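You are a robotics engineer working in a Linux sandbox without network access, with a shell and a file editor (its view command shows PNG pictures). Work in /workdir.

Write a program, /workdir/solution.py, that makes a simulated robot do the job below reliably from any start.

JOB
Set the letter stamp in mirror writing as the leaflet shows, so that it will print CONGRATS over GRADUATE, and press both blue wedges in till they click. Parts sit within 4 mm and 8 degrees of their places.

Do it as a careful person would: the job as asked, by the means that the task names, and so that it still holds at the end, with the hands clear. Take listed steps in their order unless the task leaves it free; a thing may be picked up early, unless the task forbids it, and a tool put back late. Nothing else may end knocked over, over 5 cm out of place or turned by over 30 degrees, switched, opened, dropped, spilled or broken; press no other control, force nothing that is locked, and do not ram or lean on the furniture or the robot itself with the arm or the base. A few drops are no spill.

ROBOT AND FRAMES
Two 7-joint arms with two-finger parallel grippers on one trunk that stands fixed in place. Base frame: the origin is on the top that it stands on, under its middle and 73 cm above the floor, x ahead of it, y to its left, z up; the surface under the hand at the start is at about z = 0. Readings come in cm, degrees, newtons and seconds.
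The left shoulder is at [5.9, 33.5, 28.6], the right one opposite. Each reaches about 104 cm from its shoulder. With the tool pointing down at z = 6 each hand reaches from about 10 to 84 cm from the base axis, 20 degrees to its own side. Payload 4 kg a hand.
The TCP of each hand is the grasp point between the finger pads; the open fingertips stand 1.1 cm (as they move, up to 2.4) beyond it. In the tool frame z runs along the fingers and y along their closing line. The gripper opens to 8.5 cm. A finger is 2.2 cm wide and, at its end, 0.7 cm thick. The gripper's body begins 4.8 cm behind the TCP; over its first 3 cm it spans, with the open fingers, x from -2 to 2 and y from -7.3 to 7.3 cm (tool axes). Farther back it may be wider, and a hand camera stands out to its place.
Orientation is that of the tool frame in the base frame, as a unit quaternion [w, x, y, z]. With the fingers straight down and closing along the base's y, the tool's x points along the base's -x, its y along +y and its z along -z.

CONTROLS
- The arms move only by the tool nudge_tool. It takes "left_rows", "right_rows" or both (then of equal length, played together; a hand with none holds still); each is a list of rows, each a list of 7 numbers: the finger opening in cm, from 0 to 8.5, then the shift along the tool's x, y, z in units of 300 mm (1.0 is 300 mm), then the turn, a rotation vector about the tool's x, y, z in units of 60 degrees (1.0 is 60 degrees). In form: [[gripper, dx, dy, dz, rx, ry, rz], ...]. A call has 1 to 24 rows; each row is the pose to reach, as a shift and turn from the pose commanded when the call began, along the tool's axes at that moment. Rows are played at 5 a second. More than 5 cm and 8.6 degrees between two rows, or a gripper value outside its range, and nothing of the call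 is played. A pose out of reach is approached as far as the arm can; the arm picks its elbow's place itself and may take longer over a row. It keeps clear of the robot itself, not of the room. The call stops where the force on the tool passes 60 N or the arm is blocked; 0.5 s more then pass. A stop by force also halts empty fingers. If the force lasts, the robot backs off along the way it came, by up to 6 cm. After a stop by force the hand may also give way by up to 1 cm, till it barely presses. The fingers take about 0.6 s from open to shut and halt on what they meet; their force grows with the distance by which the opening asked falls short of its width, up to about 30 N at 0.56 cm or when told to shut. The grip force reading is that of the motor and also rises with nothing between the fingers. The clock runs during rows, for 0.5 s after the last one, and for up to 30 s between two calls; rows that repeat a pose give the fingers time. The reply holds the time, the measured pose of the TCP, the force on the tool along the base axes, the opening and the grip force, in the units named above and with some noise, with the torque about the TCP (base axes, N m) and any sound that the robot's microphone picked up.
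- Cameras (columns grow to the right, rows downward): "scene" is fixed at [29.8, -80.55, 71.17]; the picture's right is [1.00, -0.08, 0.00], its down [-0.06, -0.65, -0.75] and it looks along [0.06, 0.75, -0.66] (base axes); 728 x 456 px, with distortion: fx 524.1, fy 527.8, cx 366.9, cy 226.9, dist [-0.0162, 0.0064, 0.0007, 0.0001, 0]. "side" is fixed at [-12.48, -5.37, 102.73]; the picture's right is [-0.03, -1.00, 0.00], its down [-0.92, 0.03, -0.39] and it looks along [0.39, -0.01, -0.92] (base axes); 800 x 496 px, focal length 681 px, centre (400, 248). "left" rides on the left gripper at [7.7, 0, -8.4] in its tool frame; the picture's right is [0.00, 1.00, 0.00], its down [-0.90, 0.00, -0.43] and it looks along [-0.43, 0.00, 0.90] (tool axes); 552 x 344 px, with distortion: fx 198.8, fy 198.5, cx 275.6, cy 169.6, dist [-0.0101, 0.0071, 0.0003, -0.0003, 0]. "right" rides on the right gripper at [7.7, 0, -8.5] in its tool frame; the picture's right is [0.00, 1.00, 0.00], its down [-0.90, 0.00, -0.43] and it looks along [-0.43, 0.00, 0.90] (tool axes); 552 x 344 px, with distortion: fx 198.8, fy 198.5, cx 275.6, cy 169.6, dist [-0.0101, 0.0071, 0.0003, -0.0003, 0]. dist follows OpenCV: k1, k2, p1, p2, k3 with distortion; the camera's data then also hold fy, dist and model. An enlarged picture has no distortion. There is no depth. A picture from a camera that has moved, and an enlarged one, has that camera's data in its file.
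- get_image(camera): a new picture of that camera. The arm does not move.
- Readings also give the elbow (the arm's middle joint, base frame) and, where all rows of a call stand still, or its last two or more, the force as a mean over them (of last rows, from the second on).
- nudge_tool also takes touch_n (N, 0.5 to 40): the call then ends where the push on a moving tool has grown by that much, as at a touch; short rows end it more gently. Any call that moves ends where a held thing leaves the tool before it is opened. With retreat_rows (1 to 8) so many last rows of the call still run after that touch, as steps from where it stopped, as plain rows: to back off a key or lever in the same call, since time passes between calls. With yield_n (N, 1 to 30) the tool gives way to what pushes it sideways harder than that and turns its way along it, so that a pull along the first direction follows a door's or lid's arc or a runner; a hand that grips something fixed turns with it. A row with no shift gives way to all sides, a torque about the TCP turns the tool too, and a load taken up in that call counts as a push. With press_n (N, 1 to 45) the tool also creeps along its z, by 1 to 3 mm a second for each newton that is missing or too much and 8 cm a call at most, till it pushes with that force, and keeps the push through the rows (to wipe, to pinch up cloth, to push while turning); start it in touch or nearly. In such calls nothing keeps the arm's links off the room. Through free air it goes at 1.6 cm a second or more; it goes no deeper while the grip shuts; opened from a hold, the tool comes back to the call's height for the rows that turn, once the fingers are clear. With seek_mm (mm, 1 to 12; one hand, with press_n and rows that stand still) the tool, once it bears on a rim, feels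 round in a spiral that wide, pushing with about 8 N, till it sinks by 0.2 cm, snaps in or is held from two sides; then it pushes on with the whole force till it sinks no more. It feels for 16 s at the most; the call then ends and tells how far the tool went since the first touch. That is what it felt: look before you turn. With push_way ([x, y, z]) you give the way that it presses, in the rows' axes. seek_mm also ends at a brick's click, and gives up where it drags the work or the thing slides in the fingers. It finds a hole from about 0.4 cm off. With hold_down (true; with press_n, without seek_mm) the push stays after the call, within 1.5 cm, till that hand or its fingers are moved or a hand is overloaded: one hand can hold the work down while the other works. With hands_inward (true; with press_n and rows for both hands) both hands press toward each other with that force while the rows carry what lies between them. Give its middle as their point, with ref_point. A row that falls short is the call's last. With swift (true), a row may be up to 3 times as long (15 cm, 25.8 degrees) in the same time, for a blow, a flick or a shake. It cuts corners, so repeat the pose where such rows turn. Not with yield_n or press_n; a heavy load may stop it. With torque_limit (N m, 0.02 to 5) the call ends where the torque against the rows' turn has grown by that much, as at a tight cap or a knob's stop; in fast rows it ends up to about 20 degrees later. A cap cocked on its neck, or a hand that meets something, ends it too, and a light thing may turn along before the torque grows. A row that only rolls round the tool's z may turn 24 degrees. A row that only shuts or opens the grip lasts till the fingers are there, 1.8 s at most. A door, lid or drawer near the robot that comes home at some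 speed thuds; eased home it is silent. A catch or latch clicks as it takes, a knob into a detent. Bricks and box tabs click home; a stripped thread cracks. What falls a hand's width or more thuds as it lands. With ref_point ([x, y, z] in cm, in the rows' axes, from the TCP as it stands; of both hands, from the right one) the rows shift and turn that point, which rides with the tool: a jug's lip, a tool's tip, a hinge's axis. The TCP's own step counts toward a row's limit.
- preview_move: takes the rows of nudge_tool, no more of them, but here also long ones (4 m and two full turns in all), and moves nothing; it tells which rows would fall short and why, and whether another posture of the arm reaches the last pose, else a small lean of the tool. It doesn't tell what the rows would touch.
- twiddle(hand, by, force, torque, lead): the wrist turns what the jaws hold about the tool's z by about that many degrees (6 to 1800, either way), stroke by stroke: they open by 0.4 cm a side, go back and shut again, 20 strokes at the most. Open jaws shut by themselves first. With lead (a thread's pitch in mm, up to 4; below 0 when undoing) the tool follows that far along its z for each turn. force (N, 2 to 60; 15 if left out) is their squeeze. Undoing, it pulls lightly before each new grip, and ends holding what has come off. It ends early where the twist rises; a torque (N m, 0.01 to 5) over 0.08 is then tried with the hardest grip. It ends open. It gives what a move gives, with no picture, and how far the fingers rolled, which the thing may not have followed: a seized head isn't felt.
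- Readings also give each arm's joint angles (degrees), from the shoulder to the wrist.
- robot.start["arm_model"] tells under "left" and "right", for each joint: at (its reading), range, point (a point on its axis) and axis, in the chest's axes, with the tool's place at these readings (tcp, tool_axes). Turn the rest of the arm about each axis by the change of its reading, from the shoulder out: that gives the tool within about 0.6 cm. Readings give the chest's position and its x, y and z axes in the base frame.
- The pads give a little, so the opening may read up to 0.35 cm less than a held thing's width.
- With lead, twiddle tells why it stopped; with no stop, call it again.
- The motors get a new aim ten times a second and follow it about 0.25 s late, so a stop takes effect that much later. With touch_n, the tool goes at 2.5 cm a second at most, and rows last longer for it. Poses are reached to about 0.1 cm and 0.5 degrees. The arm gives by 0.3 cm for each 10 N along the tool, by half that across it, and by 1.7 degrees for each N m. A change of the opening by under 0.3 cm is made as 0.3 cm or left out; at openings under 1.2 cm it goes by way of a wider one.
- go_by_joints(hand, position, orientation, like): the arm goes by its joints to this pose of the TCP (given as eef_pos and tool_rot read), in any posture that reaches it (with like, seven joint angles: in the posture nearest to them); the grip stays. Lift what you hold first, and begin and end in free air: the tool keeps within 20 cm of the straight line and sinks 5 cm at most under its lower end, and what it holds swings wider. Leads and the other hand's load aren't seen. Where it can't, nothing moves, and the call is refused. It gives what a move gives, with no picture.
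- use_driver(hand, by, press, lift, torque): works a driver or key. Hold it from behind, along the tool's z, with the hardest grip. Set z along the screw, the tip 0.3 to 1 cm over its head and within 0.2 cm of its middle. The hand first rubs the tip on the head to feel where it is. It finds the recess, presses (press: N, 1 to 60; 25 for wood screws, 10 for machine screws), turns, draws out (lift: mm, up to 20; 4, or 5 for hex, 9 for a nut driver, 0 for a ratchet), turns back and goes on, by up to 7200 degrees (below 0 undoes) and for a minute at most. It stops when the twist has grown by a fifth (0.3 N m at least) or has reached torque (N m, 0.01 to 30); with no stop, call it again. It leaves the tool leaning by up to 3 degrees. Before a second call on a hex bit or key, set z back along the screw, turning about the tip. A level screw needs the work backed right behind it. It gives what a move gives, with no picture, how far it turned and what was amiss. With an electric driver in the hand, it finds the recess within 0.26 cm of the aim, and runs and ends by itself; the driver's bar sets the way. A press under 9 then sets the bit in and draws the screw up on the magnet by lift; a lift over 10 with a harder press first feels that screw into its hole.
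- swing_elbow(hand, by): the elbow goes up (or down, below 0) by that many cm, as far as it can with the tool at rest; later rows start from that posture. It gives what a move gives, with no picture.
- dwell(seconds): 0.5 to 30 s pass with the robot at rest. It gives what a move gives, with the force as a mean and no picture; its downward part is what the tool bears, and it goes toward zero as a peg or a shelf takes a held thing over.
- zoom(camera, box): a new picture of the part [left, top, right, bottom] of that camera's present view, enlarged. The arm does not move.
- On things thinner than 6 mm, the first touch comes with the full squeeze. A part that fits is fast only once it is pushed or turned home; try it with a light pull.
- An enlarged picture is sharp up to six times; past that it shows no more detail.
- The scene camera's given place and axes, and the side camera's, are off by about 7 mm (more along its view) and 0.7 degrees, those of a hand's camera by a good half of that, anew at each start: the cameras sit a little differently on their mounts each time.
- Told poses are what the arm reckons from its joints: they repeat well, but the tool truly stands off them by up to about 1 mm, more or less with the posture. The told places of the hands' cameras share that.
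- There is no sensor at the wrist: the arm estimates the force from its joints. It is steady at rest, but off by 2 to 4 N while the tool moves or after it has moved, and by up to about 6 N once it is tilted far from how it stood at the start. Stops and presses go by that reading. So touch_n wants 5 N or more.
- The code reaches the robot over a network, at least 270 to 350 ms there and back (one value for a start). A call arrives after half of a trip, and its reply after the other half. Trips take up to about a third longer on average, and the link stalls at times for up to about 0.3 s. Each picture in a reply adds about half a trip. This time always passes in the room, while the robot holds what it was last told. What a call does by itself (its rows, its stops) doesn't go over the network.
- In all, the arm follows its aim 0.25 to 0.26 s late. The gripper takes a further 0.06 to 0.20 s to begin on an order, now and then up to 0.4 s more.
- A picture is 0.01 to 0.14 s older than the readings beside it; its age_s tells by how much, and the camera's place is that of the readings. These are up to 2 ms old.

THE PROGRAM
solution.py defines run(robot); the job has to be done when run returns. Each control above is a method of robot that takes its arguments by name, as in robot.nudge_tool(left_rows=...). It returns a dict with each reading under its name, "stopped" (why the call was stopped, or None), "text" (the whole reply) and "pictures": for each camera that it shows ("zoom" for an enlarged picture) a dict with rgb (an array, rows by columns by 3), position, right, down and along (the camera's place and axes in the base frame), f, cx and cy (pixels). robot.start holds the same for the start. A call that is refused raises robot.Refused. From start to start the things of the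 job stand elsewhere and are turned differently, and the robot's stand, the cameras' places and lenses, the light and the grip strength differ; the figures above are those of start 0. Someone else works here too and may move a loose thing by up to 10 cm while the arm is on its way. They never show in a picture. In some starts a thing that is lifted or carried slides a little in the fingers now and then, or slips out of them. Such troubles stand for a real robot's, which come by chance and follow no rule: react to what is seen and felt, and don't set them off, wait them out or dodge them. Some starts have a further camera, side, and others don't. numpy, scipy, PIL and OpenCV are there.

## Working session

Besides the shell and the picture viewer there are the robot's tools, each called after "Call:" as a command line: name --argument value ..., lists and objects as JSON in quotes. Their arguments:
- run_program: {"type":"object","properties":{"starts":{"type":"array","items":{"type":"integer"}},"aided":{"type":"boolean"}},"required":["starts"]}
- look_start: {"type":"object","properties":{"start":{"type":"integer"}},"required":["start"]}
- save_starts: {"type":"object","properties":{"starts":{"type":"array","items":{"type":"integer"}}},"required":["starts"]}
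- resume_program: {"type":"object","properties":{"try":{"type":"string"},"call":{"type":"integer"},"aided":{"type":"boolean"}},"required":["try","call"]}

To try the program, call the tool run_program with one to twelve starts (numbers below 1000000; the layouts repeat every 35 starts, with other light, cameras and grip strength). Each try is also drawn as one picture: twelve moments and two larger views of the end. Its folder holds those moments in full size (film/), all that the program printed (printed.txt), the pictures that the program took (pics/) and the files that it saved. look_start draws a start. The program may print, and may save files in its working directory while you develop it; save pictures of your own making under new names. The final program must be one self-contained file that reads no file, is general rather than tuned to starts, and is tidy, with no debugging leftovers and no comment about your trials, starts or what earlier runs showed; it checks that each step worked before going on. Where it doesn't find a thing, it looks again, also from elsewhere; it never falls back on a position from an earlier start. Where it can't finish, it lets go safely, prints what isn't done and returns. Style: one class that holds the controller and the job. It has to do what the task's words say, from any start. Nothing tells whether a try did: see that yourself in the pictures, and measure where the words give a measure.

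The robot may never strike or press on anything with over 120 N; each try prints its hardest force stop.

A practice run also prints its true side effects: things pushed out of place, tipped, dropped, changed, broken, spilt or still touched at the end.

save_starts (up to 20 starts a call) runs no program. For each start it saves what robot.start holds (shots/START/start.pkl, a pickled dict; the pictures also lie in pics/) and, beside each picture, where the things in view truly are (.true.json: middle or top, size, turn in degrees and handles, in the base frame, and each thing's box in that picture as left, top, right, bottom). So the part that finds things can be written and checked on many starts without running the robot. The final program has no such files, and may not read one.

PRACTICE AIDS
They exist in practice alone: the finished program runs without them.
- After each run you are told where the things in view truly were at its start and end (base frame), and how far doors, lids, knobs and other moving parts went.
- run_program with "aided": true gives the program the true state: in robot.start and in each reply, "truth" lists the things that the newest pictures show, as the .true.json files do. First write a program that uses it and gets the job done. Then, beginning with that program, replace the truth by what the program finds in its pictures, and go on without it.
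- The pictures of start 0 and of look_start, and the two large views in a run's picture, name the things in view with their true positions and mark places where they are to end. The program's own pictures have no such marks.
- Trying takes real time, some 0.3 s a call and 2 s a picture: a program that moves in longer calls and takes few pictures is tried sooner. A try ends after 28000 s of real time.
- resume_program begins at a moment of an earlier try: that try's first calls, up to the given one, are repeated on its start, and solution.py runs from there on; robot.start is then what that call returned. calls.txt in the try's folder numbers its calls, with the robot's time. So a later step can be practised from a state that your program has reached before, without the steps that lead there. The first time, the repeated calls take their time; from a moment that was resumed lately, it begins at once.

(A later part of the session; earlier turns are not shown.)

```bash
cd /workdir && ./build.sh && wc solution.py && grep -nE "pickle|log\(|open\(|truth|imwrite|dev" solution.py; cat build.sh; python -c "import solution"
```

```text
 1354  9086 74303 solution.py
430:        return self.develop(hand, reply['pictures']['zoom'], self.state[hand + '_grip_width'])
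432:    def develop(self, hand, picture, opening):
439:        logs = cv2.GaussianBlur(np.log(rgb + 8), (0, 0), picture['f'] / 800)
447:                             150 * (blue - red) / (rgb.mean(2) + 60), 150 * np.log(blue + 30)]),
468:        tints = np.log((pixels + 6) / (pixels[:, 1:2] + 6))
489:        red, green, blue = np.moveaxis(np.log(np.maximum(colours, 0) + 12), -1, 0)
#!/bin/bash
cd /workdir/src
cat a_head.py b_move.py c_see.py d_survey.py $(ls e_*.py 2>/dev/null) > ../core.py
if [ -n "$1" ]; then cat ../core.py dev_base.py "$@" > ../solution.py; else cat ../core.py z_run.py > ../solution.py; fi
python3 -m py_compile ../solution.py
```

```bash
cd /workdir && sed -n 1,420p solution.py
```

```text
"""Sets the letter stamp in mirror writing and locks both rows with their wedges.

Lengths are in cm and angles in degrees. A pose is a 4 x 4 matrix in the base frame. The holder's
frame lies in the middle of its top, with the blue triangles at -x and the first row at +y. A part's
frame lies in the middle of its body and is parallel to the holder's once the part is set.
"""
import contextlib
import functools
import itertools
from collections import Counter
from types import SimpleNamespace

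import cv2
import numpy as np
from numpy.linalg import inv, norm
from scipy import ndimage
from scipy.spatial import ConvexHull
from scipy.spatial.transform import Rotation


def frame(shift=(0, 0, 0), turn=(0, 0, 0)):
    pose = np.eye(4)
    pose[:3, :3] = cv2.Rodrigues(np.radians(np.array(turn, float)))[0]
    pose[:3, 3] = shift
    return pose


def turn_of(pose):
    return Rotation.from_matrix(pose[:3, :3]).as_rotvec(degrees=True)


def twist(pose):
    return np.r_[pose[:3, 3], turn_of(pose)]


def apply(pose, points):
    return np.asarray(points, float) @ pose[:3, :3].T + pose[:3, 3]


def unit(vectors):
    return vectors / np.maximum(norm(vectors, axis=-1, keepdims=True), 1e-9)


def lattice(*axes):
    return np.stack(np.meshgrid(*axes, indexing='ij'), -1).astype(float)


def upright(point, yaw):
    """The tool pointing straight down, with its camera looking towards the heading yaw."""
    return frame(point, (0, 0, yaw)) @ frame(turn=(0, 180, 0))


def raised(pose, height):
    return frame((0, 0, height)) @ pose


def arc(x, y, rx, ry, start, end):
    return [(x + rx * np.cos(a), y + ry * np.sin(a)) for a in np.radians(np.linspace(start, end, 30))]


def edge(start, end, way, layer, gap):
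    """Rows of point, direction, the way in which the picture's layer gets darker, and that layer."""
    start, end = np.array(start, float), np.array(end, float)
    count = max(2, round(norm(end - start) / gap))
    points = start + np.outer((np.arange(count) + 0.5) / count, end - start)
    return np.c_[points, np.tile(np.r_[unit(end - start), way, layer], (count, 1))]


def block(*levels):
    """A convex body through rectangles, each given by its half sides and its height."""
    return ConvexHull([(a * x, b * y, z) for x, y, z in levels for a in (1, -1) for b in (1, -1)])


def glyph(*strokes):
    """A mirrored letter as a picture of the tile's face and as points round its outline."""
    ink = np.zeros((240, 180), np.uint8)
    for stroke in strokes:
        points = (np.array(stroke) * (-100, 100) + (89.5, 119.5)) * 16
        cv2.polylines(ink, [points.round().astype(np.int32)], False, 1, 27, shift=4)
    rims = []
    for contour in cv2.findContours(ink, cv2.RETR_LIST, cv2.CHAIN_APPROX_NONE)[0]:
        points = (contour[:, 0] - (89.5, 119.5)) / 100
        along = unit(np.roll(points, -5, 0) - np.roll(points, 5, 0))
        rims.append(np.c_[points, along][::9])
    return SimpleNamespace(ink=cv2.GaussianBlur(ink.astype(np.float32), (0, 0), 5), rim=np.vstack(rims))


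SIDE = {'left': 1, 'right': -1}
FACE_TINT, BLUE, PINKNESS, BLUENESS, SHADE = range(5)

ROWS = ('CONGRATS', 'GRADUATE')
WEDGE = 'wedge'
KINDS = [(*word, WEDGE) for word in ROWS]
SYMMETRIC = ('O', 'N', 'S', WEDGE)
GLYPHS = {
    'A': glyph([(-.526, -.8), (0, .8), (.526, -.8)], [(-.35, -.324), (.35, -.324)]),
    'C': glyph(arc(.033, 0, .545, .8, 47.5, 312.5)),
    'D': glyph([(-.461, -.8), (-.461, .8), *arc(-.154, 0, .659, .8, 90, -90), (-.461, -.8)]),
    'E': glyph([(.44, .8), (-.45, .8), (-.45, -.8), (.44, -.8)], [(-.45, 0), (.3, 0)]),
    'G': glyph([*arc(0, 0, .527, .8, 52, 329), (.49, -.083), (.034, -.083)]),
    'N': glyph([(-.476, -.8), (-.476, .8), (.476, -.8), (.476, .8)]),
    'O': glyph(arc(0, 0, .535, .8, 0, 360)),
    'R': glyph([(-.451, -.8), (-.451, .8), *arc(.028, .382, .433, .418, 90, -90), (-.451, -.036)],
               [(0, -.036), (.486, -.8)]),
    'S': glyph(arc(0, .4, .471, .4, 25.5, 268) + arc(0, -.4, .471, .4, 88, -154.5)),
    'T': glyph([(-.52, .8), (.52, .8)], [(0, .8), (0, -.8)]),
    'U': glyph([(-.478, .8), *arc(0, -.3, .478, .5, 180, 360), (.478, .8)]),
}

# The shapes of the things: half sizes, heights, and places in the holder's frame.
TILE_HALF = np.array([0.9, 1.2, 0.72])
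WEDGE_HALF = np.array([0.7, 1.2, 0.72])
HOLDER_HALF = np.array([9.8, 4.8, 0.75])
SLOT_HALF = np.array([8.02, 1.228])
LETTER_TOP = 0.98
HOLDER_TOP = 1.8
ROW_Y = (2.25, -2.25)
TRIANGLE_X = -8.85
SLOT_DEPTH = 0.58
PITCH = 1.805
WEDGE_X = -7.22
TILE_BODY = block((0.885, 1.185, 0.705), (0.885, 1.185, -0.705))
WEDGE_BODY = block((0.695, 1.195, 0.715), (0.695, 1.195, -0.27), (0.47, 1.1, -0.715))
FACE = lattice(np.linspace(-0.77, 0.77, 12), np.linspace(-1.05, 1.05, 16), [0.85]).reshape(-1, 3)

# How a part can lie: face up, on a side or an end with its face towards +x, and face down.
RESTS = [np.eye(4), *(frame(turn=(0, 90, 0)) @ frame(turn=(0, 0, turn)) for turn in range(0, 360, 90)),
         frame(turn=(0, 180, 0))]
ABOUT = frame(turn=(0, 0, 180))

# The hand camera's whole picture, the mapped part of the table, and how far to its side a hand looks over it.
PICTURE = np.array([552, 344])
CELL = 0.25
TABLE = lattice(np.arange(-8, 68, CELL), np.arange(-66, 66, CELL), [0])[:, :, 0]
STATIONS = (6, 23, 40)

# Roll, lean and shift of the tool about the holder; the last ones stand in for any that can't be had.
CALIBRATION_VIEWS = ((70, 0, (-4, 10, -24)), (70, 0, (-4, -10, -14)), (135, -20, (-6, 0, -13)),
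                     (190, 20, (-6, 0, -20)), (270, 0, (-4, 10, -14)), (270, 0, (-4, -10, -24)),
                     (200, 0, (0, 8, -24)), (160, 0, (-6, -8, -17)), (110, 15, (-6, 0, -18)))

# What stands at the back of the table is taken to be as high as the tub and to rise like the leaflet.
TUB_HEIGHT = 10.5
TUB_FLARE = 0.8
LEAFLET_SLOPE = 3.0

SURE, FAIR, DOUBTFUL = 0.8, 0.68, 0.45  # scores of a fit
WIDE = 8.5                              # the fingers' full opening
WRIST = 31.0                            # from the wrist to the grasp point
TIP = 2.4                               # from the grasp point to the tips of the gripping fingers
SPARE = (0.9, 0.5)                      # how much wider than a part the fingers come in
GRIP_HEIGHT = 0.13                      # of the fingertips over a part's middle
HOVER = 4.5                             # how far over a grip the hand stops to look
CARRY = 4.6                             # the least height of a carried part
MARGIN = 0.8                            # kept free round what is only roughly mapped
SLACKS = (0, 0.5, 1.0, 1.5)             # how far the margins are eased, step by step, where no grip is found
GENTLE = 10                             # the push in N that ends a move near things
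ATTEMPTS = 20                           # moves and retries for one place in a row
POSTURE = [-10, 4, 48, 115, 0, 62, 60]  # the joint angles of a parked arm

# The tool's leans along the row, each with how far behind a part's front it then grips.
LEANS = {0: 1.2, 12: 1.32, -12: 1.2, 24: 1.44, -24: 1.0}


def half_size(kind):
    return WEDGE_HALF if kind == WEDGE else TILE_HALF


def extent(kind, pose):
    """Half the size of a part along the axes in which its pose is given."""
    return abs(pose[:3, :3]) @ half_size(kind)


def face_up(pose):
    return pose[2, 2] > 0.7


def name(kind):
    return 'a wedge' if kind == WEDGE else f'the letter {kind}'


def hand_boxes(opening):
    """The hand as boxes in the tool frame, each by its lowest and highest corner; fingers first."""
    pad, tip = opening / 2, np.sqrt(5.7 ** 2 - (opening / 2 - 0.5) ** 2) - 3.2
    finger = [((-1.1, pad, tip - 3.8), (1.1, pad + 0.7, tip)),
              ((-1.1, pad + 0.7, tip - 4.4), (1.1, pad + 1.35, tip - 0.7)),
              ((-1.5, pad, tip - 6.4), (1.5, pad + 3.2, tip - 4.2)),
              ((-1.9, 0, -8.6), (1.9, min(pad + 4.2, 7.3), -4.8))]
    boxes = finger + [((x0, -y1, z0), (x1, -y0, z1)) for (x0, y0, z0), (x1, y1, z1) in finger]
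    return np.array(boxes + [((-0.9, -7, -8.2), (0.9, 7, -6)), ((-5.6, -2, -12.4), (-3, 2, -8.5)),
                             ((3.5, -1.6, -12.5), (9.8, 1.6, -8.2)), ((3, -4.8, -17), (7.7, 4.8, -14)),
                             ((-3.8, -2, -34), (3.8, 2, -9)), ((-2, -3.8, -34), (2, 3.8, -9))])


@functools.cache
def hand_points(opening):
    """Points over the hand's surface, closest together on the fingertips."""
    points = []
    for low, high in hand_boxes(opening):
        gap = 0.3 if high[2] > 0 else 1.0 if low[2] > -20 else 2.0
        grid = lattice(*[np.linspace(a, b, int(np.ceil((b - a) / gap)) + 1) for a, b in zip(low, high)])
        points.append(grid[((grid == low) | (grid == high)).any(-1)])
    return np.vstack(points)


class Trouble(Exception):
    """A step that could not be done."""


def require(condition, trouble):
    if not condition:
        raise Trouble(trouble)


class StampSetter:
    """The controller and the job."""

    def __init__(self, robot):
        self.robot = robot
        # A picture that shows nothing usable ends in a ValueError, which is no worse than a failed step.
        self.troubles = (Trouble, ValueError, robot.Refused)
        self.state = dict(robot.start)
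        self.aim = {hand: self.tool(hand) for hand in SIDE}
        self.opening = dict.fromkeys(SIDE, WIDE)
        self.lens = robot.start['pictures']
        self.shoulder = {hand: np.add(robot.start['arm_model'][hand]['point'][1], robot.start['chest position'])
                         for hand in SIDE}
        self.told_mount = {hand: inv(self.aim[hand]) @ self.camera_pose(self.lens[hand]) for hand in SIDE}
        self.mount = dict(self.told_mount)
        self.white = {}
        self.room = None
        self.slack = 0
        self.holder = None
        self.parts = []
        self.filled = [0, 0]
        self.active = None
        self.held = None
        self.failed = []
        self.clicked = False
        self.locked = [False, False]

    # ------------------------------------------------------------------ moving

    def tool(self, hand):
        w, x, y, z = self.state[hand + '_tool_rot']
        return frame(self.state[hand + '_eef_pos'], Rotation.from_quat([x, y, z, w]).as_rotvec(degrees=True))

    def rows(self, hand, poses):
        """Poses as the robot takes them: steps from the present aim, with turns that run on past 180 degrees."""
        rows, last = [], np.zeros(3)
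        for pose in poses:
            shift, turn = np.split(twist(inv(self.aim[hand]) @ pose), 2)
            last = turn + 360 * round((last - turn) @ unit(turn) / 360) * unit(turn)
            rows.append([float(v) for v in (self.opening[hand], *shift / 30, *last / 60)])
        return {hand + '_rows': rows}

    def play(self, hand, poses, **options):
        """Takes the tool through the poses; tells whether it got to the last one."""
        for first in range(0, len(poses), 20):
            batch = poses[first:first + 20]
            reply = self.robot.nudge_tool(**self.rows(hand, batch), **options)
            self.state.update(reply)
            self.clicked |= any(sound in str(reply.get('heard')) for sound in ('click', 'snap'))
            error = twist(inv(batch[-1]) @ self.tool(hand))
            if self.state['stopped'] or norm(error[:3]) > 0.8 or norm(error[3:]) > 2.5:
                self.aim[hand] = self.tool(hand)
                return False
            self.aim[hand] = batch[-1]
        return True

    @staticmethod
    def line(start, end, stride=4.9, angle=8.5):
        turn, shift = turn_of(inv(start) @ end), end[:3, 3] - start[:3, 3]
        count = max(1, int(np.ceil(max(norm(shift) / stride, norm(turn) / angle))))
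        return [frame(shift * k / count) @ start @ frame(turn=turn * k / count) for k in range(1, count + 1)]

    def move(self, hand, goal, stride=2.0, **options):
        """Moves the tool in a straight line."""
        return self.play(hand, self.line(self.aim[hand], goal, stride), **options)

    def set_fingers(self, hand, opening):
        self.opening[hand] = opening
        self.play(hand, [self.aim[hand]] * 2)
        return self.state[hand + '_grip_width']

    def to_polar(self, hand, pose):
        """Radius, heading, height, roll and lean of a tool pose about the arm's own column.

        The roll runs from 0 to 360 over the range of the last joint."""
        offset = pose[:2, 3] - self.shoulder[hand][:2]
        heading = np.degrees(np.arctan2(offset[1], offset[0]))
        local = frame(turn=(0, 0, -heading)) @ pose
        lean = unit(np.cross((0, 0, -1), local[:3, 2])) * np.degrees(np.arccos(np.clip(-local[2, 2], -1, 1)))
        x, y = -(frame(turn=-lean) @ local)[:2, 0]
        return np.array([norm(offset), heading, pose[2, 3], SIDE[hand] * np.degrees(np.arctan2(y, x)) % 360, *lean[:2]])

    def from_polar(self, hand, polar):
        radius, heading, height, roll, *lean = polar
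        return (frame((*self.shoulder[hand][:2], 0), (0, 0, heading)) @ frame((radius, 0, height), (*lean, 0))
                @ upright((0, 0, 0), SIDE[hand] * roll))

    def sweep(self, hand, corners):
        """Tool poses along a path whose corners are given in polar form."""
        poses = [self.from_polar(hand, corners[0])]
        for start, end in itertools.pairwise(corners):
            change = end - start
            length = norm((change[0], np.radians(change[1]) * max(start[0], end[0]), change[2]))
            angle = abs(change[1] + SIDE[hand] * change[3]) + norm(change[4:])
            count = max(1, int(np.ceil(max(length / 4.5, angle / 8))))
            for k in range(1, count + 1):
                poses += self.line(poses[-1], self.from_polar(hand, start + change * k / count))
        return poses[1:]

    def route(self, hand, goal, start=None):
        """The shortest of several paths through free air to a pose, or None."""
        first, last = self.to_polar(hand, self.aim[hand] if start is None else start), self.to_polar(hand, goal)
        if start is None:
            first[3] += 360 * round((180 - self.state[hand + '_joint angles'][6] - first[3]) / 360)
        paths = [[first, last]]
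        for height in (0, 13, 20):
            up = [np.r_[polar[:2], max(polar[2], height), polar[3:]] for polar in (first, last)]
            paths.append([first, *up, last])
            for x, y in itertools.product((30, 24), (0, 12, -12, 24, -24)):
                hub = self.to_polar(hand, upright((x, y, max(up[0][2], up[1][2])), 0))[:3]
                paths.append([first, up[0], np.r_[hub, first[3:]], np.r_[hub, last[3:]], up[1], last])
        paths.sort(key=lambda path: np.sum(norm(np.diff(path, axis=0)[:, :3] * (1, 0.7, 2), axis=1)))
        opening = self.held.width if self.held else self.opening[hand]
        ends = [self.from_polar(hand, polar) for polar in (first, last)]
        needed = min(1.0, min(self.clearance(ends, opening)) - 0.1)
        reach = min(0, *(self.reach(hand, pose) for pose in ends)) - 0.1
        for path in paths:
            corners = [b for a, b in itertools.pairwise([None] + path) if a is None or norm(a - b) > 1e-6]
            poses = self.sweep(hand, corners * (1 if len(corners) > 1 else 2))
            if (min(self.reach(hand, pose) for pose in poses) > reach
                    and min(self.clearance(poses, opening)) > needed):
                return poses
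        return None

    def in_reach(self, hand, *stretches):
        """Asks the robot whether the arm can follow these stretches of poses."""
        poses = [part[k] for part in stretches for k in range(len(part) - 1, -1, -(len(part) // 11 + 1))[::-1]]
        try:
            return 'fall short' not in self.robot.preview_move(**self.rows(hand, poses))['text']
        except self.robot.Refused:
            return False

    def travel(self, hand, goal):
        """Takes a hand through free air to a pose."""
        self.use(hand)
        poses = self.route(hand, goal)
        if poses is None or not self.play(hand, poses):
            return False
        # The joints' friction explains only a small error; the rest is an error of the aim kept here.
        error, friction = twist(inv(goal) @ self.tool(hand)), np.repeat((0.15, 0.3), 3)
        error -= 0.7 * np.clip(error, -friction, friction)
        self.aim[hand] = goal @ frame(error[:3], error[3:])
        return True

    def use(self, hand):
        """Parks the other arm, if that one was at work."""
        if self.active not in (hand, None):
            self.park(self.active)
        self.active = hand

    def park(self, hand):
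        """Takes an arm out to its side, and there unwinds its shoulder if that has turned far round."""
        poses = self.route(hand, upright((22, 58 * SIDE[hand], 25), 177 * SIDE[hand]))
        require(poses is not None and self.play(hand, poses), f'the {hand} arm could not be parked')
        if max(abs(np.subtract(self.state[hand + '_joint angles'], POSTURE))[:2] / (60, 25)) > 1:
            with contextlib.suppress(self.robot.Refused):
                self.state.update(self.robot.go_by_joints(hand=hand, position=self.state[hand + '_eef_pos'],
                                                          orientation=self.state[hand + '_tool_rot'], like=POSTURE))
            self.aim[hand] = self.tool(hand)

    def wound(self, hand):
        """Whether the upper arm has tipped over backwards, which sends the first joint towards its end."""
        turn, tip = self.state[hand + '_joint angles'][:2]
        return tip < -25 or abs(turn) > 140

    def reach(self, hand, pose):
        """How many cm the wrist is inside the range that the arm can give it."""
        distance = norm(apply(pose, (0, 0, -WRIST)) - self.shoulder[hand])
        return min(distance - 25.5, 71.5 - distance)

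    def clearance(self, poses, opening, ignore=None):
        """The least free room round the hand at these poses: to the room's rough map, and to the measured things."""
        if self.room is None:
            return 9.0, 9.0
        points = np.array([apply(pose, hand_points(opening)) for pose in poses])
        cells = (points - (*TABLE[0, 0, :2], 0)) / (2 * CELL)
        room = ndimage.map_coordinates(self.room, cells.T, order=1, mode='nearest').min() - MARGIN
        least = points[:, hand_points(opening)[:, 2] < -4, 2].min() - 1
        points = points[points[..., 2] < 6]
        boxes = [(part.pose, WEDGE_HALF) if part.kind == WEDGE else
                 (part.pose @ frame((0, 0, 0.06)), TILE_HALF + (0, 0, 0.06))
                 for part in self.parts if part is not ignore]
        if ignore is not self.holder:
            boxes.append((self.holder.pose @ frame((0, 0, -HOLDER_HALF[2])), HOLDER_HALF))
            boxes += [(self.place(row, index) @ frame((0, 0, 0.06)), TILE_HALF + (0, 0, 0.06))
                      for row, count in enumerate(self.filled) for index in range(count)]
        for pose, half in boxes:
            near = points[norm(points - pose[:3, 3], axis=1) < norm(half) + 1.5]
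            beyond = abs(apply(inv(pose), near)) - half
            least = np.min(norm(np.maximum(beyond, 0), axis=1) + np.minimum(beyond.max(1), 0), initial=least)
        return room, least

    def effort(self, hand, poses, opening, ignore=None):
        """How awkward a set of tool poses is; infinite if they can't be had."""
        reach = min(self.reach(hand, pose) for pose in poses)
        roll = abs(self.to_polar(hand, poses[0])[3] - 180)
        if reach < 0 or roll > 172:
            return np.inf
        room, gap = self.clearance(poses, opening, ignore)
        if room < -self.slack or gap < 0.02:
            return np.inf
        return 3 * max(0.4 - min(room, gap), 0) + 0.1 * max(4 - reach, 0) + 0.03 * max(roll - 140, 0) + roll / 1000
    # ------------------------------------------------------------------ pictures

    def look(self, hand, point=None, radius=3.0):
        """A picture from the hand's camera: all of it, or enlarged round a point."""
```

```bash
cd /workdir && ls -la solution.py && tail -20 solution.py && sed -n 420,900p solution.py
```

```text
-rw-r--r-- 1 agent agent 74303 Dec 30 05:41 solution.py
        try:
            self.survey()
            for row in range(len(ROWS)):
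                self.set_row(row)
            require(self.inspect_holder() == sum(self.filled), 'not every part shows in its place')
            print('Both rows are set and locked.')
        except self.troubles as trouble:
            print(f'Stopped: {trouble}.')
            for word, count, locked in zip(ROWS, self.filled, self.locked):
                if not locked:
                    print(f'Not done: the row {word} is not locked; letters still to set: {word[count:] or "none"}.')
        finally:
            with contextlib.suppress(*self.troubles):
                if self.active:
                    self.release()
                self.use(None)


def run(robot):
    StampSetter(robot).run()
        """A picture from the hand's camera: all of it, or enlarged round a point."""
        size, corner = PICTURE, np.zeros(2)
        if point is not None:
            lens = self.lens[hand]
            local = apply(inv(self.tool(hand) @ self.mount[hand]), point)
            size = PICTURE * np.clip(2 * radius * lens['f'] / local[2] / PICTURE[1], 1 / 6, 1)
            centre = local[:2] / local[2] * lens['f'] + (lens['cx'], lens['cy'])
            corner = np.clip(centre - size / 2, 0, PICTURE - size)
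        box = [int(round(v)) for v in (*corner, *(corner + size))]
        reply = self.robot.zoom(camera=hand, box=box)
        return self.develop(hand, reply['pictures']['zoom'], self.state[hand + '_grip_width'])

    def develop(self, hand, picture, opening):
        """Balances a picture's colours, splits it into layers and marks where the fingers hide it."""
        rgb = cv2.GaussianBlur(picture['rgb'].astype(np.float32), (0, 0), 0.8)
        if hand not in self.white:
            self.white[hand] = self.find_white(rgb)
        rgb /= self.white[hand]
        red, green, blue = rgb.transpose(2, 0, 1)
        logs = cv2.GaussianBlur(np.log(rgb + 8), (0, 0), picture['f'] / 800)
        glare = np.minimum(logs[..., 0] - logs[..., 2] - 0.15, 0)
        face = logs[..., 1] - 0.75 * logs[..., 2] + 1.5 * glare
        tool = self.camera_pose(picture) @ inv(self.told_mount[hand])
        view = SimpleNamespace(
            hand=hand, tool=tool, pose=tool @ self.mount[hand], rgb=rgb,
            f=picture['f'], centre=np.array([picture['cx'], picture['cy']]) - 0.5,
            layers=np.stack([300 * face, blue, 2.5 * ((red + blue) / 2 - green),
                             150 * (blue - red) / (rgb.mean(2) + 60), 150 * np.log(blue + 30)]),
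            clear=np.ones(green.shape, np.uint8))
        for low, high in hand_boxes(opening)[:8]:
            self.hide(view, tool, low, high)
        view.clear = cv2.erode(view.clear, np.ones((7, 7), np.uint8), borderValue=0)
        return view

    def hide(self, view, pose, low, high):
        """Takes what a box covers out of a picture."""
        corners = self.project(view, apply(pose, list(itertools.product(*zip(low, high)))))
        cv2.fillConvexPoly(view.clear, cv2.convexHull(corners.astype(np.int32)), 0)

    @staticmethod
    def camera_pose(picture):
        axes = np.stack([picture['right'], picture['down'], picture['along']], 1)
        return frame(picture['position'], Rotation.from_matrix(axes).as_rotvec(degrees=True))

    @staticmethod
    def find_white(rgb):
        """The colour cast, from the grey and white things in a picture."""
        pixels = rgb[(rgb[..., 1] > 60) & (rgb[..., 1] < 235)]
        tints = np.log((pixels + 6) / (pixels[:, 1:2] + 6))
        white = np.median(tints[abs(tints[:, 0] - tints[:, 2]) < 0.25], 0)
        for _ in range(3):
            white = np.median(tints[norm(tints - white, axis=1) < 0.1], 0)
        return np.exp(white)

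    @staticmethod
    def project(view, points, pose=None):
        local = apply(inv(view.pose if pose is None else pose), points)
        return local[..., :2] / np.maximum(local[..., 2:], 0.1) * view.f + view.centre

    def sample(self, view, points):
        """The colours at an array of points in the room; NaN where they are hidden."""
        pixels = self.project(view, points).astype(np.float32)
        colours = cv2.remap(view.rgb, pixels, None, cv2.INTER_LINEAR)
        colours[cv2.remap(view.clear, pixels, None, cv2.INTER_NEAREST) == 0] = np.nan
        return colours

    @staticmethod
    def tints(colours):
        """How pink, how blue and how warm colours are, whatever their brightness."""
        red, green, blue = np.moveaxis(np.log(np.maximum(colours, 0) + 12), -1, 0)
        lit = np.clip(colours.max(-1) / 25 - 1, 0, 1)
        return (np.clip(((red + blue) / 2 - green - 0.03) / 0.08, 0, 1) * lit * (blue - red < 0.25),
                np.clip((blue - red - 0.3) / 0.3, 0, 1) * lit * (red + blue - 2 * green > -0.4),
                red - blue)

    # ------------------------------------------------------------------ fitting shapes to edges

    def outline(self, kind, eye):
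        """The edges of a thing that show from the point eye, all in the thing's frame."""
        if kind == 'holder':
            return self.holder_edges()
        body, layer = (WEDGE_BODY, BLUENESS) if kind == WEDGE else (TILE_BODY, PINKNESS)
        facing = body.equations[:, :3] @ unit(eye) + body.equations[:, 3] / norm(eye) > 0.15
        edges = []
        for face, corner in itertools.product(np.flatnonzero(facing), range(3)):
            other = body.neighbors[face, corner]
            inner, start, end = body.points[np.roll(body.simplices[face], -corner)]
            if not facing[other]:
                edges.append(edge(start, end, unit(start - inner), layer, 0.12))
            elif kind == WEDGE and face < other and body.equations[face, :3] @ body.equations[other, :3] < 0.6:
                edges.append(edge(start, end, unit(start - inner), SHADE, 0.12))
        if kind in GLYPHS and unit(eye)[2] > 0.3:
            x, y, dx, dy = GLYPHS[kind].rim.T
            wall_shows = -dy * (eye[0] - x) + dx * (eye[1] - y) > 0
            z, zero = np.where(wall_shows, TILE_HALF[2], LETTER_TOP), np.zeros(len(x))
            edges.append(np.c_[x, y, z, dx, dy, zero, dy, -dx, zero, zero + FACE_TINT])
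        return np.vstack(edges)

    @staticmethod
    def face(letter, eye):
        """The pattern of light and dark that a raised letter makes on its tile, seen from the point eye."""
        smear = np.linspace(-0.5, 0.5, 5)[:, None, None] * (LETTER_TOP - TILE_HALF[2]) * eye[:2] / max(eye[2], 1)
        pixels = np.float32(100 * (FACE[:, :2] + smear) + (89.5, 119.5))
        ink = cv2.remap(GLYPHS[letter].ink, pixels, None, cv2.INTER_LINEAR).max(0)
        return unit(ink.mean() - ink)

    def holder_edges(self):
        """The holder's rim and the rims of the slots, as far as these are empty."""
        (length, width, _), (end, half) = HOLDER_HALF, SLOT_HALF
        edges = []
        for s in (1, -1):
            edges += [edge((1 - length, s * width, 0), (length - 1, s * width, 0), (0, s, 0), BLUE, 0.3),
                      edge((s * length, 1 - width, 0), (s * length, width - 1, 0), (s, 0, 0), BLUE, 0.2)]
        for y, count in zip(ROW_Y, self.filled):
            free = end - count * (2 * TILE_HALF[0]) - (0.8 if count else 0.1)
            for s in (1, -1):
                if free > 1 - end:
                    edges.append(edge((0.1 - end, y + s * half, 0), (free, y + s * half, 0), (0, -s, 0), BLUE, 0.2))
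                if count == 0 or (s < 0 and free > -end):
                    edges.append(edge((s * end, y - 1.1, 0), (s * end, y + 1.1, 0), (-s, 0, 0), BLUE, 0.15))
        return np.vstack(edges)

    def find_edges(self, view, kind, pose, reach):
        """Searches across each edge of a thing, so many cm to either side, for the picture's edge."""
        eye = apply(inv(pose), view.pose[:3, 3])
        edges = self.outline(kind, eye)
        points, layer = edges[:, :3], edges[:, 9].astype(int)
        pixels, along, across = (self.project(view, apply(pose, points + 0.01 * way))
                                 for way in (0, edges[:, 3:6], edges[:, 6:9]))
        along = unit(along - pixels)
        normal = along[:, ::-1] * (1, -1)
        normal *= np.sign(np.sum(normal * (across - pixels), 1))[:, None]
        scale = view.f / norm(eye)
        span = max(reach * scale, 1.5)
        steps = np.arange(-np.ceil(span) - 1.5, np.ceil(span) + 1.6, 0.5)
        probes = (pixels[:, None, None] + normal[:, None, None] * steps[:, None, None]
                  + along[:, None, None] * np.array([[-1.5], [0], [1.5]]))
        where = [np.broadcast_to(layer[:, None, None], probes.shape[:3]), probes[..., 1], probes[..., 0]]
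        profile = ndimage.map_coordinates(view.layers, where, order=1).mean(2)
        seen = ndimage.map_coordinates(view.clear, [pixels[:, 1], pixels[:, 0]], order=0) > 0
        fall = (profile[:, :-4] - profile[:, 4:]) * np.exp(-0.5 * (steps[2:-2] / span / 1.5) ** 2)
        fall[layer == SHADE] = abs(fall[layer == SHADE])
        best, each = np.argmax(fall[:, 1:-1], 1) + 1, np.arange(len(fall))
        before, peak, after = (fall[each, best + k] for k in (-1, 0, 1))
        offset = steps[best + 2] + np.clip((before - after) / np.minimum(before - 2 * peak + after, -1e-6), -2, 2) / 4
        weight = np.clip(peak / 4 - 1, 0, 1) * seen
        for k in set(layer[seen]):
            weight[layer == k] *= np.clip(3 * peak[layer == k] / max(np.median(peak[seen & (layer == k)]), 1), 0, 1)
        close = abs(offset) < max(0.045 * scale, 0.8)
        return SimpleNamespace(points=points, pixels=pixels + normal * offset[:, None], normal=normal,
                               weight=weight, span=span, seen=seen.mean(),
                               support=np.sum(weight * close) / max(seen.sum(), 20))

    def misfit(self, view, found, pose, camera=None):
        return np.sum((self.project(view, apply(pose, found.points), camera) - found.pixels) * found.normal, 1)

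    @staticmethod
    def solve(residuals, size, finds):
        """Robust least squares; the residuals are those of the edges found, then those of the priors."""
        weight = np.concatenate([found.weight for found in finds])
        span = np.concatenate([np.full(len(found.weight), found.span) for found in finds])
        start = residuals(np.zeros(size))
        slope = np.stack([residuals(step) - start for step in 1e-3 * np.eye(size)], 1) / 1e-3
        step, trust = np.zeros(size), np.ones(len(start))
        for _ in range(6):
            error = (start + slope @ step)[:len(weight)]
            trust[:len(weight)] = np.sqrt(weight / (1 + (3 * error / span) ** 2)) / (0.5 + span / 4)
            step = np.linalg.lstsq(slope * trust[:, None], -start * trust, rcond=None)[0]
        return step

    def fit(self, views, kind, pose, spread, reaches=(0.25, 0.15, 0.08, 0.05), anchor=None):
        """Fits a thing's pose to pictures; it is expected within spread (cm, degrees) of the anchor."""
        back = inv(pose if anchor is None else anchor)
        for reach in reaches:
            finds = [self.find_edges(view, kind, pose, reach) for view in views]

            def residuals(step):
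                moved = pose @ frame(step[:3], step[3:])
                errors = [self.misfit(view, found, moved) for view, found in zip(views, finds)]
                return np.concatenate(errors + [twist(back @ moved) / spread])

            step = self.solve(residuals, 6, finds)
            pose = pose @ frame(step[:3], step[3:])
        finds = [self.find_edges(view, kind, pose, 0.12) for view in views]
        likenesses = [self.likeness(view, kind, pose) for view in views if kind in GLYPHS]
        return SimpleNamespace(kind=kind, pose=pose, score=np.mean([found.support for found in finds] + likenesses),
                               seen=np.mean([found.seen for found in finds]))

    def likeness(self, view, letter, pose):
        """How well a tile at this pose shows its letter, from -1 to 1; from behind, how blank its back is."""
        eye = apply(inv(pose), view.pose[:3, 3])
        facing = unit(eye)[2]
        pixels = self.project(view, apply(pose, FACE * (1, 1, 1 if facing > 0 else -0.85)))
        face = ndimage.map_coordinates(view.layers[FACE_TINT], pixels.T[::-1], order=1)
        if facing > 0.3:
            return unit(face - face.mean()) @ self.face(letter, eye)
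        return max(0.75 - face.std() / 60, 0) if facing < -0.3 else 0.6

    # ------------------------------------------------------------------ finding things

    def spots(self, view, centre, radius):
        """Pink and blue patches of a part's size, level with the centre, as (is it blue, point), nearest first."""
        cell = CELL if radius > 20 else 0.1
        points = lattice(*[np.arange(-radius, radius, cell)] * 2, [0])[:, :, 0] + centre
        found = []
        for blue, tint in enumerate(self.tints(self.sample(view, points))[:2]):
            tint = ndimage.gaussian_filter(np.nan_to_num(tint), 0.7 / cell)
            peaks = (tint > 0.35) & (tint == ndimage.maximum_filter(tint, round(2 / cell)))
            found += [(bool(blue), point) for point in points[peaks]]
        return sorted(found, key=lambda spot: norm(spot[1] - centre))

    def guess_letters(self, view, point):
        """The likeliest letters and poses for a tile near a point, by matching its face."""
        scale = view.f / norm(view.pose[:3, 3] - point)
        image = np.pad(cv2.GaussianBlur(view.layers[FACE_TINT], (0, 0), 0.05 * scale), 1, 'edge')
        tilts = [(0, 0, 0)] + [(14 * np.cos(a), 14 * np.sin(a), 0) for a in np.radians(range(0, 360, 60))]
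        poses = [frame(point, tilt) @ frame(turn=(0, 0, yaw)) for tilt in tilts for yaw in range(0, 180, 10)]
        shifts = apply(view.pose, lattice(*[np.linspace(-0.66, 0.66, 12)] * 2, [0]).reshape(-1, 3)) - view.pose[:3, 3]
        pixels = (np.array([self.project(view, apply(pose, FACE)) for pose in poses])[:, None]
                  + (self.project(view, point + shifts) - self.project(view, point))[:, None])
        pixels = np.clip(pixels + 1.5, 0, np.array(image.shape[::-1]) - 1).astype(np.int32)
        faces = image[pixels[..., 1], pixels[..., 0]]
        faces = unit(faces - faces.mean(-1, keepdims=True))
        guesses = []
        eyes = [apply(inv(pose), view.pose[:3, 3]) for pose in poses]
        for letter in GLYPHS:
            for s in (1,) if letter in SYMMETRIC else (1, -1):
                match = np.einsum('ijk,ik->ij', faces, [self.face(letter, eye * (s, s, 1))[::s] for eye in eyes])
                i, j = np.unravel_index(np.argmax(match), match.shape)
                guesses.append((match[i, j], letter, frame(shifts[j]) @ poses[i] @ np.diag((s, s, 1, 1))))
        return [guess[1:] for guess in sorted(guesses, key=lambda guess: -guess[0])[:4]]

    def identify(self, view, blue, point):
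        """The part that best explains the patch at a point."""
        if blue:
            guesses = [(WEDGE, frame(point, (0, 0, yaw))) for yaw in range(0, 180, 20)]
        else:
            guesses = self.guess_letters(view, point)
        fits = []
        for kind, pose in guesses:
            level = frame(point, (0, 0, np.degrees(np.arctan2(pose[1, 0], pose[0, 0]))))
            reaches = (0.5, 0.35) * blue + (0.25, 0.15, 0.08, 0.05)
            fits.append(self.fit([view], kind, pose, (1, 1, 0.15, 6, 6, 30), reaches, level))
        # A wedge has no letter that tells its tilt, so the more level of its fits counts for more.
        part = max(fits, key=lambda part: part.score + 2 * blue * part.pose[2, 2])
        self.keep_height(view, part, point[2] - 0.35, point[2] + 0.2)
        return part

    @staticmethod
    def keep_height(view, part, low, high):
        """Shifts a fitted part along the line of sight, which one picture fixes poorly, to a possible height."""
        ray, height = part.pose[:3, 3] - view.pose[:3, 3], part.pose[2, 3]
        part.pose[:3, 3] += ray / ray[2] * (np.clip(height, low, high) - height)

    def match_holder(self, view):
        """The holder in a wide picture, by its light frame, its dark slots and its blue triangles."""
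        x, y = np.moveaxis(abs(lattice(np.arange(-10.4, 10.5, 0.4), np.arange(-5.2, 5.3, 0.4))), -1, 0)
        inside = (x < HOLDER_HALF[0]) & (y < HOLDER_HALF[1])
        slots = (x < SLOT_HALF[0]) & (abs(y - ROW_Y[0]) < SLOT_HALF[1])
        pattern = cv2.GaussianBlur(np.float32(0.5 * inside - slots), (0, 0), 0.7)
        ground = lattice(*[np.arange(-48, 48, 0.4)] * 2, [0])[:, :, 0]
        guesses = []
        for yaw in range(0, 180, 5):
            points = apply(frame((30, view.pose[1, 3], HOLDER_TOP), (0, 0, yaw)), ground)
            colours = self.sample(view, points)
            pink, blue, _ = self.tints(colours)
            light = np.float32(colours[..., 2] * (1 - 0.7 * pink) * (1 - 0.7 * blue))
            light[np.isnan(light)] = np.nanmedian(light)
            light += np.random.default_rng(0).normal(0, 3, light.shape)
            match = cv2.matchTemplate(light, pattern, cv2.TM_CCOEFF_NORMED)
            i, j = np.unravel_index(np.argmax(match), match.shape)
            guesses.append((match[i, j], frame(points[i + len(x) // 2, j + len(x[0]) // 2], (0, 0, yaw))))
        pose = max(guesses, key=lambda guess: guess[0])[1]
        pose = max((pose, pose @ ABOUT), key=lambda turned: self.triangles(view, turned))
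        return self.fit([view], 'holder', pose, (1, 1, 0.2, 1, 1, 5), (0.7, 0.5, 0.3, 0.2, 0.1))

    def triangles(self, view, pose):
        """Above 0 if the picture shows the triangles where this pose of the holder has them."""
        marks = lattice(TRIANGLE_X + np.linspace(-0.6, 0.6, 7), np.linspace(-1.4, 1.4, 15), [0]).reshape(-1, 3)
        ends = [apply(pose, (marks + (0, y, 0)) * (s, 1, 1)) for s in (1, -1) for y in ROW_Y]
        cool = -self.tints(self.sample(view, np.array(ends)))[2]
        contrast = np.sort(cool, 1)[:, -6] - np.median(cool, 1)
        return np.nansum((np.minimum(contrast, 0.25) - 0.1) * (1, 1, -1, -1))

    # ------------------------------------------------------------------ surveying the table

    def overlook(self, hand, x, y):
        """A wide picture of the table from above the point (x, y), or None."""
        self.opening[hand] = WIDE
        return self.look(hand) if self.travel(hand, upright((x, y, 28), 90 * SIDE[hand])) else None

    def survey(self):
        """Finds the holder, the free room, the cameras' true places and the parts."""
        for hand in SIDE:
            x, y, z = self.aim[hand][:3, 3]
            self.move(hand, frame((min(38 - x, 0), 0, max(28 - z, 0))) @ self.aim[hand], 4.5)
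            self.active = hand
            self.use(None)
        views = [self.overlook(hand, 33, y * side) for hand, side in SIDE.items() for y in STATIONS[::-1]]
        views = [view for view in views if view]
        self.find_holder(views)
        self.map_room(views)
        for hand in ('right', 'left'):
            self.calibrate(hand)
            for view in views:
                view.pose = view.tool @ self.mount[view.hand]
            self.map_room(views)
            for y in STATIONS:
                self.scan(self.overlook(hand, 33, y * SIDE[hand]))
        # From one side alone, a wedge that has tipped over looks much like one that stands.
        for part in [part for part in self.parts if part.kind == WEDGE]:
            self.study(True, part.pose[:3, 3])
        if +self.missing():
            self.take_stock(self.holder.pose[:3, 3])

    def find_holder(self, views=()):
        """Finds the holder in the pictures, else in new ones from one place after another."""
        fresh = (self.overlook(hand, x, y * SIDE[hand]) for x in (33, 24) for y in (-2, 14, 30) for hand in SIDE)
        for batch in itertools.chain([views], ([view] for view in fresh if view)):
            fits = [holder for holder in map(self.match_holder, batch) if holder.score > 0.8 and holder.seen > 0.4]
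            if fits:
                self.holder = max(fits, key=lambda holder: holder.score * holder.seen)
                return
        raise Trouble('the holder was not found')

    def map_room(self, views):
        """Works out the distance to the things at the back of the table and to the robot's columns."""
        x, y = TABLE[..., 0], TABLE[..., 1]
        corners = apply(self.holder.pose, lattice(*[(-v, v) for v in HOLDER_HALF + 0.5]).reshape(-1, 3) - (0, 0, 0.75))
        table = np.zeros(x.shape, bool)
        for view in views:
            colours = cv2.GaussianBlur(self.sample(view, TABLE), (5, 5), 1)
            pink, blue, warm = self.tints(colours)
            patches = ndimage.label((warm > 0.62 * np.median(warm[warm > 0.15])) | (pink > 0.3) | (blue > 0.3))[0]
            table |= (patches > 0) & (np.bincount(patches.ravel())[patches] * CELL ** 2 > 40)
            middle = (x > 18) & (x < 38) & (abs(y) < 30) & (warm < 0.15)
            if middle.sum() * CELL ** 2 > 100:
                patches = ndimage.label(warm < np.median(warm[middle]) + 0.045)[0]
                table |= np.isin(patches, patches[middle & (patches > 0)])
            eye = view.pose[:3, 3]
            shadow = eye + (corners - eye) * (eye[2] / (eye[2] - corners[:, 2:])) - TABLE[0, 0]
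            mask = np.zeros(x.shape, np.uint8)
            table |= cv2.fillConvexPoly(mask, cv2.convexHull(np.int32(shadow[:, 1::-1] / CELL)), 1) > 0
        across = y[0, table[(x[:, 0] > 15) & (x[:, 0] < 33)].mean(0) > 0.6]
        behind = ~table & (x > 33) & (y > across.min() + 2) & (y < across.max() - 2)
        blocked = ndimage.binary_opening(behind, np.ones((11, 11)))
        patches = ndimage.label(blocked)[0]
        blocked = np.logical_or.accumulate(blocked & np.isin(patches, patches[x > 58]), 0)
        self.blocked = blocked
        height = (blocked * np.maximum(TUB_HEIGHT, LEAFLET_SLOPE * CELL * np.cumsum(blocked, 0)))[::2, ::2, None]
        x, y, z = x[::2, ::2, None], y[::2, ::2, None], np.arange(0, 44, 2 * CELL)
        room = ndimage.distance_transform_edt(z >= height, 2 * CELL) - TUB_FLARE * np.minimum(z / TUB_HEIGHT, 1)
        for column in self.shoulder.values():
            room = np.minimum(room, np.hypot(x - 6, y - column[1]) - 4.7)
        self.room = np.minimum(room, np.hypot(x, y) - np.where(z < 6, 5, 6.5))

    def calibrate(self, hand):
        """Finds how the camera truly sits on the hand, from pictures of the holder from all sides."""
        self.opening[hand] = WIDE
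        views = []
        for roll, lean, offset in CALIBRATION_VIEWS:
            polar = self.to_polar(hand, upright(self.holder.pose[:3, 3], 0))
            pose = self.from_polar(hand, (*polar[:3], roll, 0, 0)) @ frame(turn=(0, lean, 0)) @ frame(offset)
            if (len(views) < 6 and self.reach(hand, pose) > 0 and min(self.clearance([pose], WIDE)) > 1
                    and self.travel(hand, pose)):
                view = self.look(hand, self.holder.pose[:3, 3], 9)
                holder = self.match_holder(view)
                if holder.score > 0.8:
                    if views and norm(holder.pose[:3, 3] - self.holder.pose[:3, 3]) > 1.5:
                        views = []
                    views.append((view, holder.pose))
                    self.holder = holder
        require(len(views) >= 4, f'the {hand} camera could not be calibrated')
        views = [(view, pose if pose[:3, 0] @ views[0][1][:3, 0] > 0 else pose @ ABOUT) for view, pose in views]
        if sum(self.triangles(view, pose) for view, pose in views) < 0:
            views = [(view, pose @ ABOUT) for view, pose in views]
        finds = [self.find_edges(view, 'holder', pose, 0.1) for view, pose in views]
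        mount, holder = self.told_mount[hand], views[0][1]
        for span in (40, 10, 4, 2):
            def residuals(step):
                camera, pose = mount @ frame(step[:3], step[3:6]), holder @ frame(step[6:9], step[9:])
                errors = [self.misfit(view, found, pose, view.tool @ camera) for (view, _), found in zip(views, finds)]
                return np.concatenate(errors + [twist(inv(self.told_mount[hand]) @ camera) / 0.5])

            for found in finds:
                found.span = span
            step = self.solve(residuals, 12, finds)
            mount, holder = mount @ frame(step[:3], step[3:6]), holder @ frame(step[6:9], step[9:])
        self.mount[hand], self.holder.pose = mount, holder

    def on_holder(self, point):
        return all(abs(apply(inv(self.holder.pose), point)[:2]) < HOLDER_HALF[:2])

    def on_table(self, point):
        """Whether a loose part could lie on the table at this point."""
        i, j = np.clip((point[:2] - TABLE[0, 0, :2]) / CELL, 0, np.array(TABLE.shape[:2]) - 1).astype(int)
        return not self.blocked[i, j] and norm(point[:2]) > 6.5 and not self.on_holder(point)

    def missing(self):
        """How many parts of each kind are still needed but not on the list; below 0 it has too many."""
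        needed = Counter(kind for kinds, count in zip(KINDS, self.filled) for kind in kinds[count:])
        needed.subtract(part.kind for part in self.parts)
        return needed

    def take_stock(self, point):
        """Looks over the table again, beginning near a point, till no part is missing."""
        stations = [(hand, x, y * side) for hand, side in SIDE.items() for x in (33, 23) for y in (-11, *STATIONS)]
        stations.sort(key=lambda station: np.hypot(station[1] - point[0], station[2] - point[1])
                      + 25 * (station[0] != self.active) + 30 * (station[1] < 30))
        for station in stations:
            view = self.overlook(*station)
            if view:
                if not self.track_holder(view):
                    self.find_holder([view])
                    view = self.overlook(*station)
                for blue, spot in self.scan(view):
                    self.study(blue, spot)
                if not +self.missing():
                    return

    def track_holder(self, view):
        """Measures the holder's pose anew, if it is in view; tells whether it is still about there."""
        shifts = (0, 0.7, -0.7, 1.4, -1.4)
        fits = [self.fit([view], 'holder', self.holder.pose @ frame((x, 0, 0)), (1, 1, 0.1, 0.3, 0.3, 3),
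                         (0.4, 0.2, 0.1, 0.06)) for x in shifts]
        holder = fits[np.argmax([fit.score - 0.06 * (x != 0) for fit, x in zip(fits, shifts)])]
        if holder.score > 0.75 and holder.seen > 0.3:
            self.holder.pose = holder.pose
        return holder.score > 0.75 or holder.seen < 0.3

    def scan(self, view):
        """Brings the list of the parts on the table up to date with a wide picture; returns the doubtful spots."""
        if view is None:
            return []
        eye, doubts = view.pose[:3, 3], []
        for part in self.parts:
            place = part.pose[:3, 3]
            colours = self.sample(view, place + lattice(*[np.linspace(-0.8, 0.8, 5)] * 2, [0])[:, :, 0])
            if (not self.on_holder(place) and norm(place - eye) < 1.4 * eye[2]
                    and self.tints(colours)[part.kind == WEDGE].mean() < 0.25):
                self.forget([part])
            elif self.missing()[part.kind] < 0:
                part.score = min(part.score, FAIR)
        for blue, point in self.spots(self.without_known(view), np.r_[eye[:2], 1], 48):
            known, slant = self.parts_at(point), norm(point - eye) / eye[2]
            if self.on_table(point) and slant < 1.6 and not any(part.score > SURE for part in known):
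                self.note(self.examine(view.hand, blue, point))
                clear = any(part.score > FAIR for part in self.parts_at(point)) and (known or not blue)
                if not clear and slant < 1.4:
                    doubts.append((blue, point))
        return doubts

    def without_known(self, view, point=None):
        """Takes the parts that are surely known out of a picture, but for one at the point; returns the picture."""
        for part in self.parts:
            if part.score > SURE and (point is None or 1.4 < norm(part.pose[:3, 3] - point) < 6):
                self.hide(view, part.pose, -half_size(part.kind) - 0.05, half_size(part.kind) + 0.05)
        return view

    def examine(self, hand, blue, point):
        """The part of that colour which lies nearest to the point in an enlarged picture, or None."""
        view = self.without_known(self.look(hand, point), point)
        spots = [spot for spot in self.spots(view, np.r_[point[:2], 1], 6) if spot[0] == blue]
        return self.identify(view, *spots[0]) if spots and norm(spots[0][1][:2] - point[:2]) < 1.8 else None

    def circle(self, point):
        """Enlarged pictures of a point from up to three sides."""
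        options = [(hand, yaw, upright(point, yaw) @ frame((height - 3, 0, -height)))
                   for hand in SIDE for yaw in range(0, 360, 30) for height in (7, 12)]
        costs = [self.effort(hand, [pose], WIDE) + 2 * (hand != self.active) + pose[2, 3] / 10
                 for hand, _, pose in options]
        views = {}
        for k in np.argsort(costs):
            hand, yaw, pose = options[k]
            if costs[k] < np.inf and len(views) < 3 and all(80 < (yaw - other) % 360 < 280 for other in views):
                self.use(hand)
                self.opening[hand] = WIDE
                if self.in_reach(hand, self.route(hand, pose) or [pose]) and self.travel(hand, pose):
                    views[yaw] = self.without_known(self.look(hand, point), point)
        return list(views.values())
```

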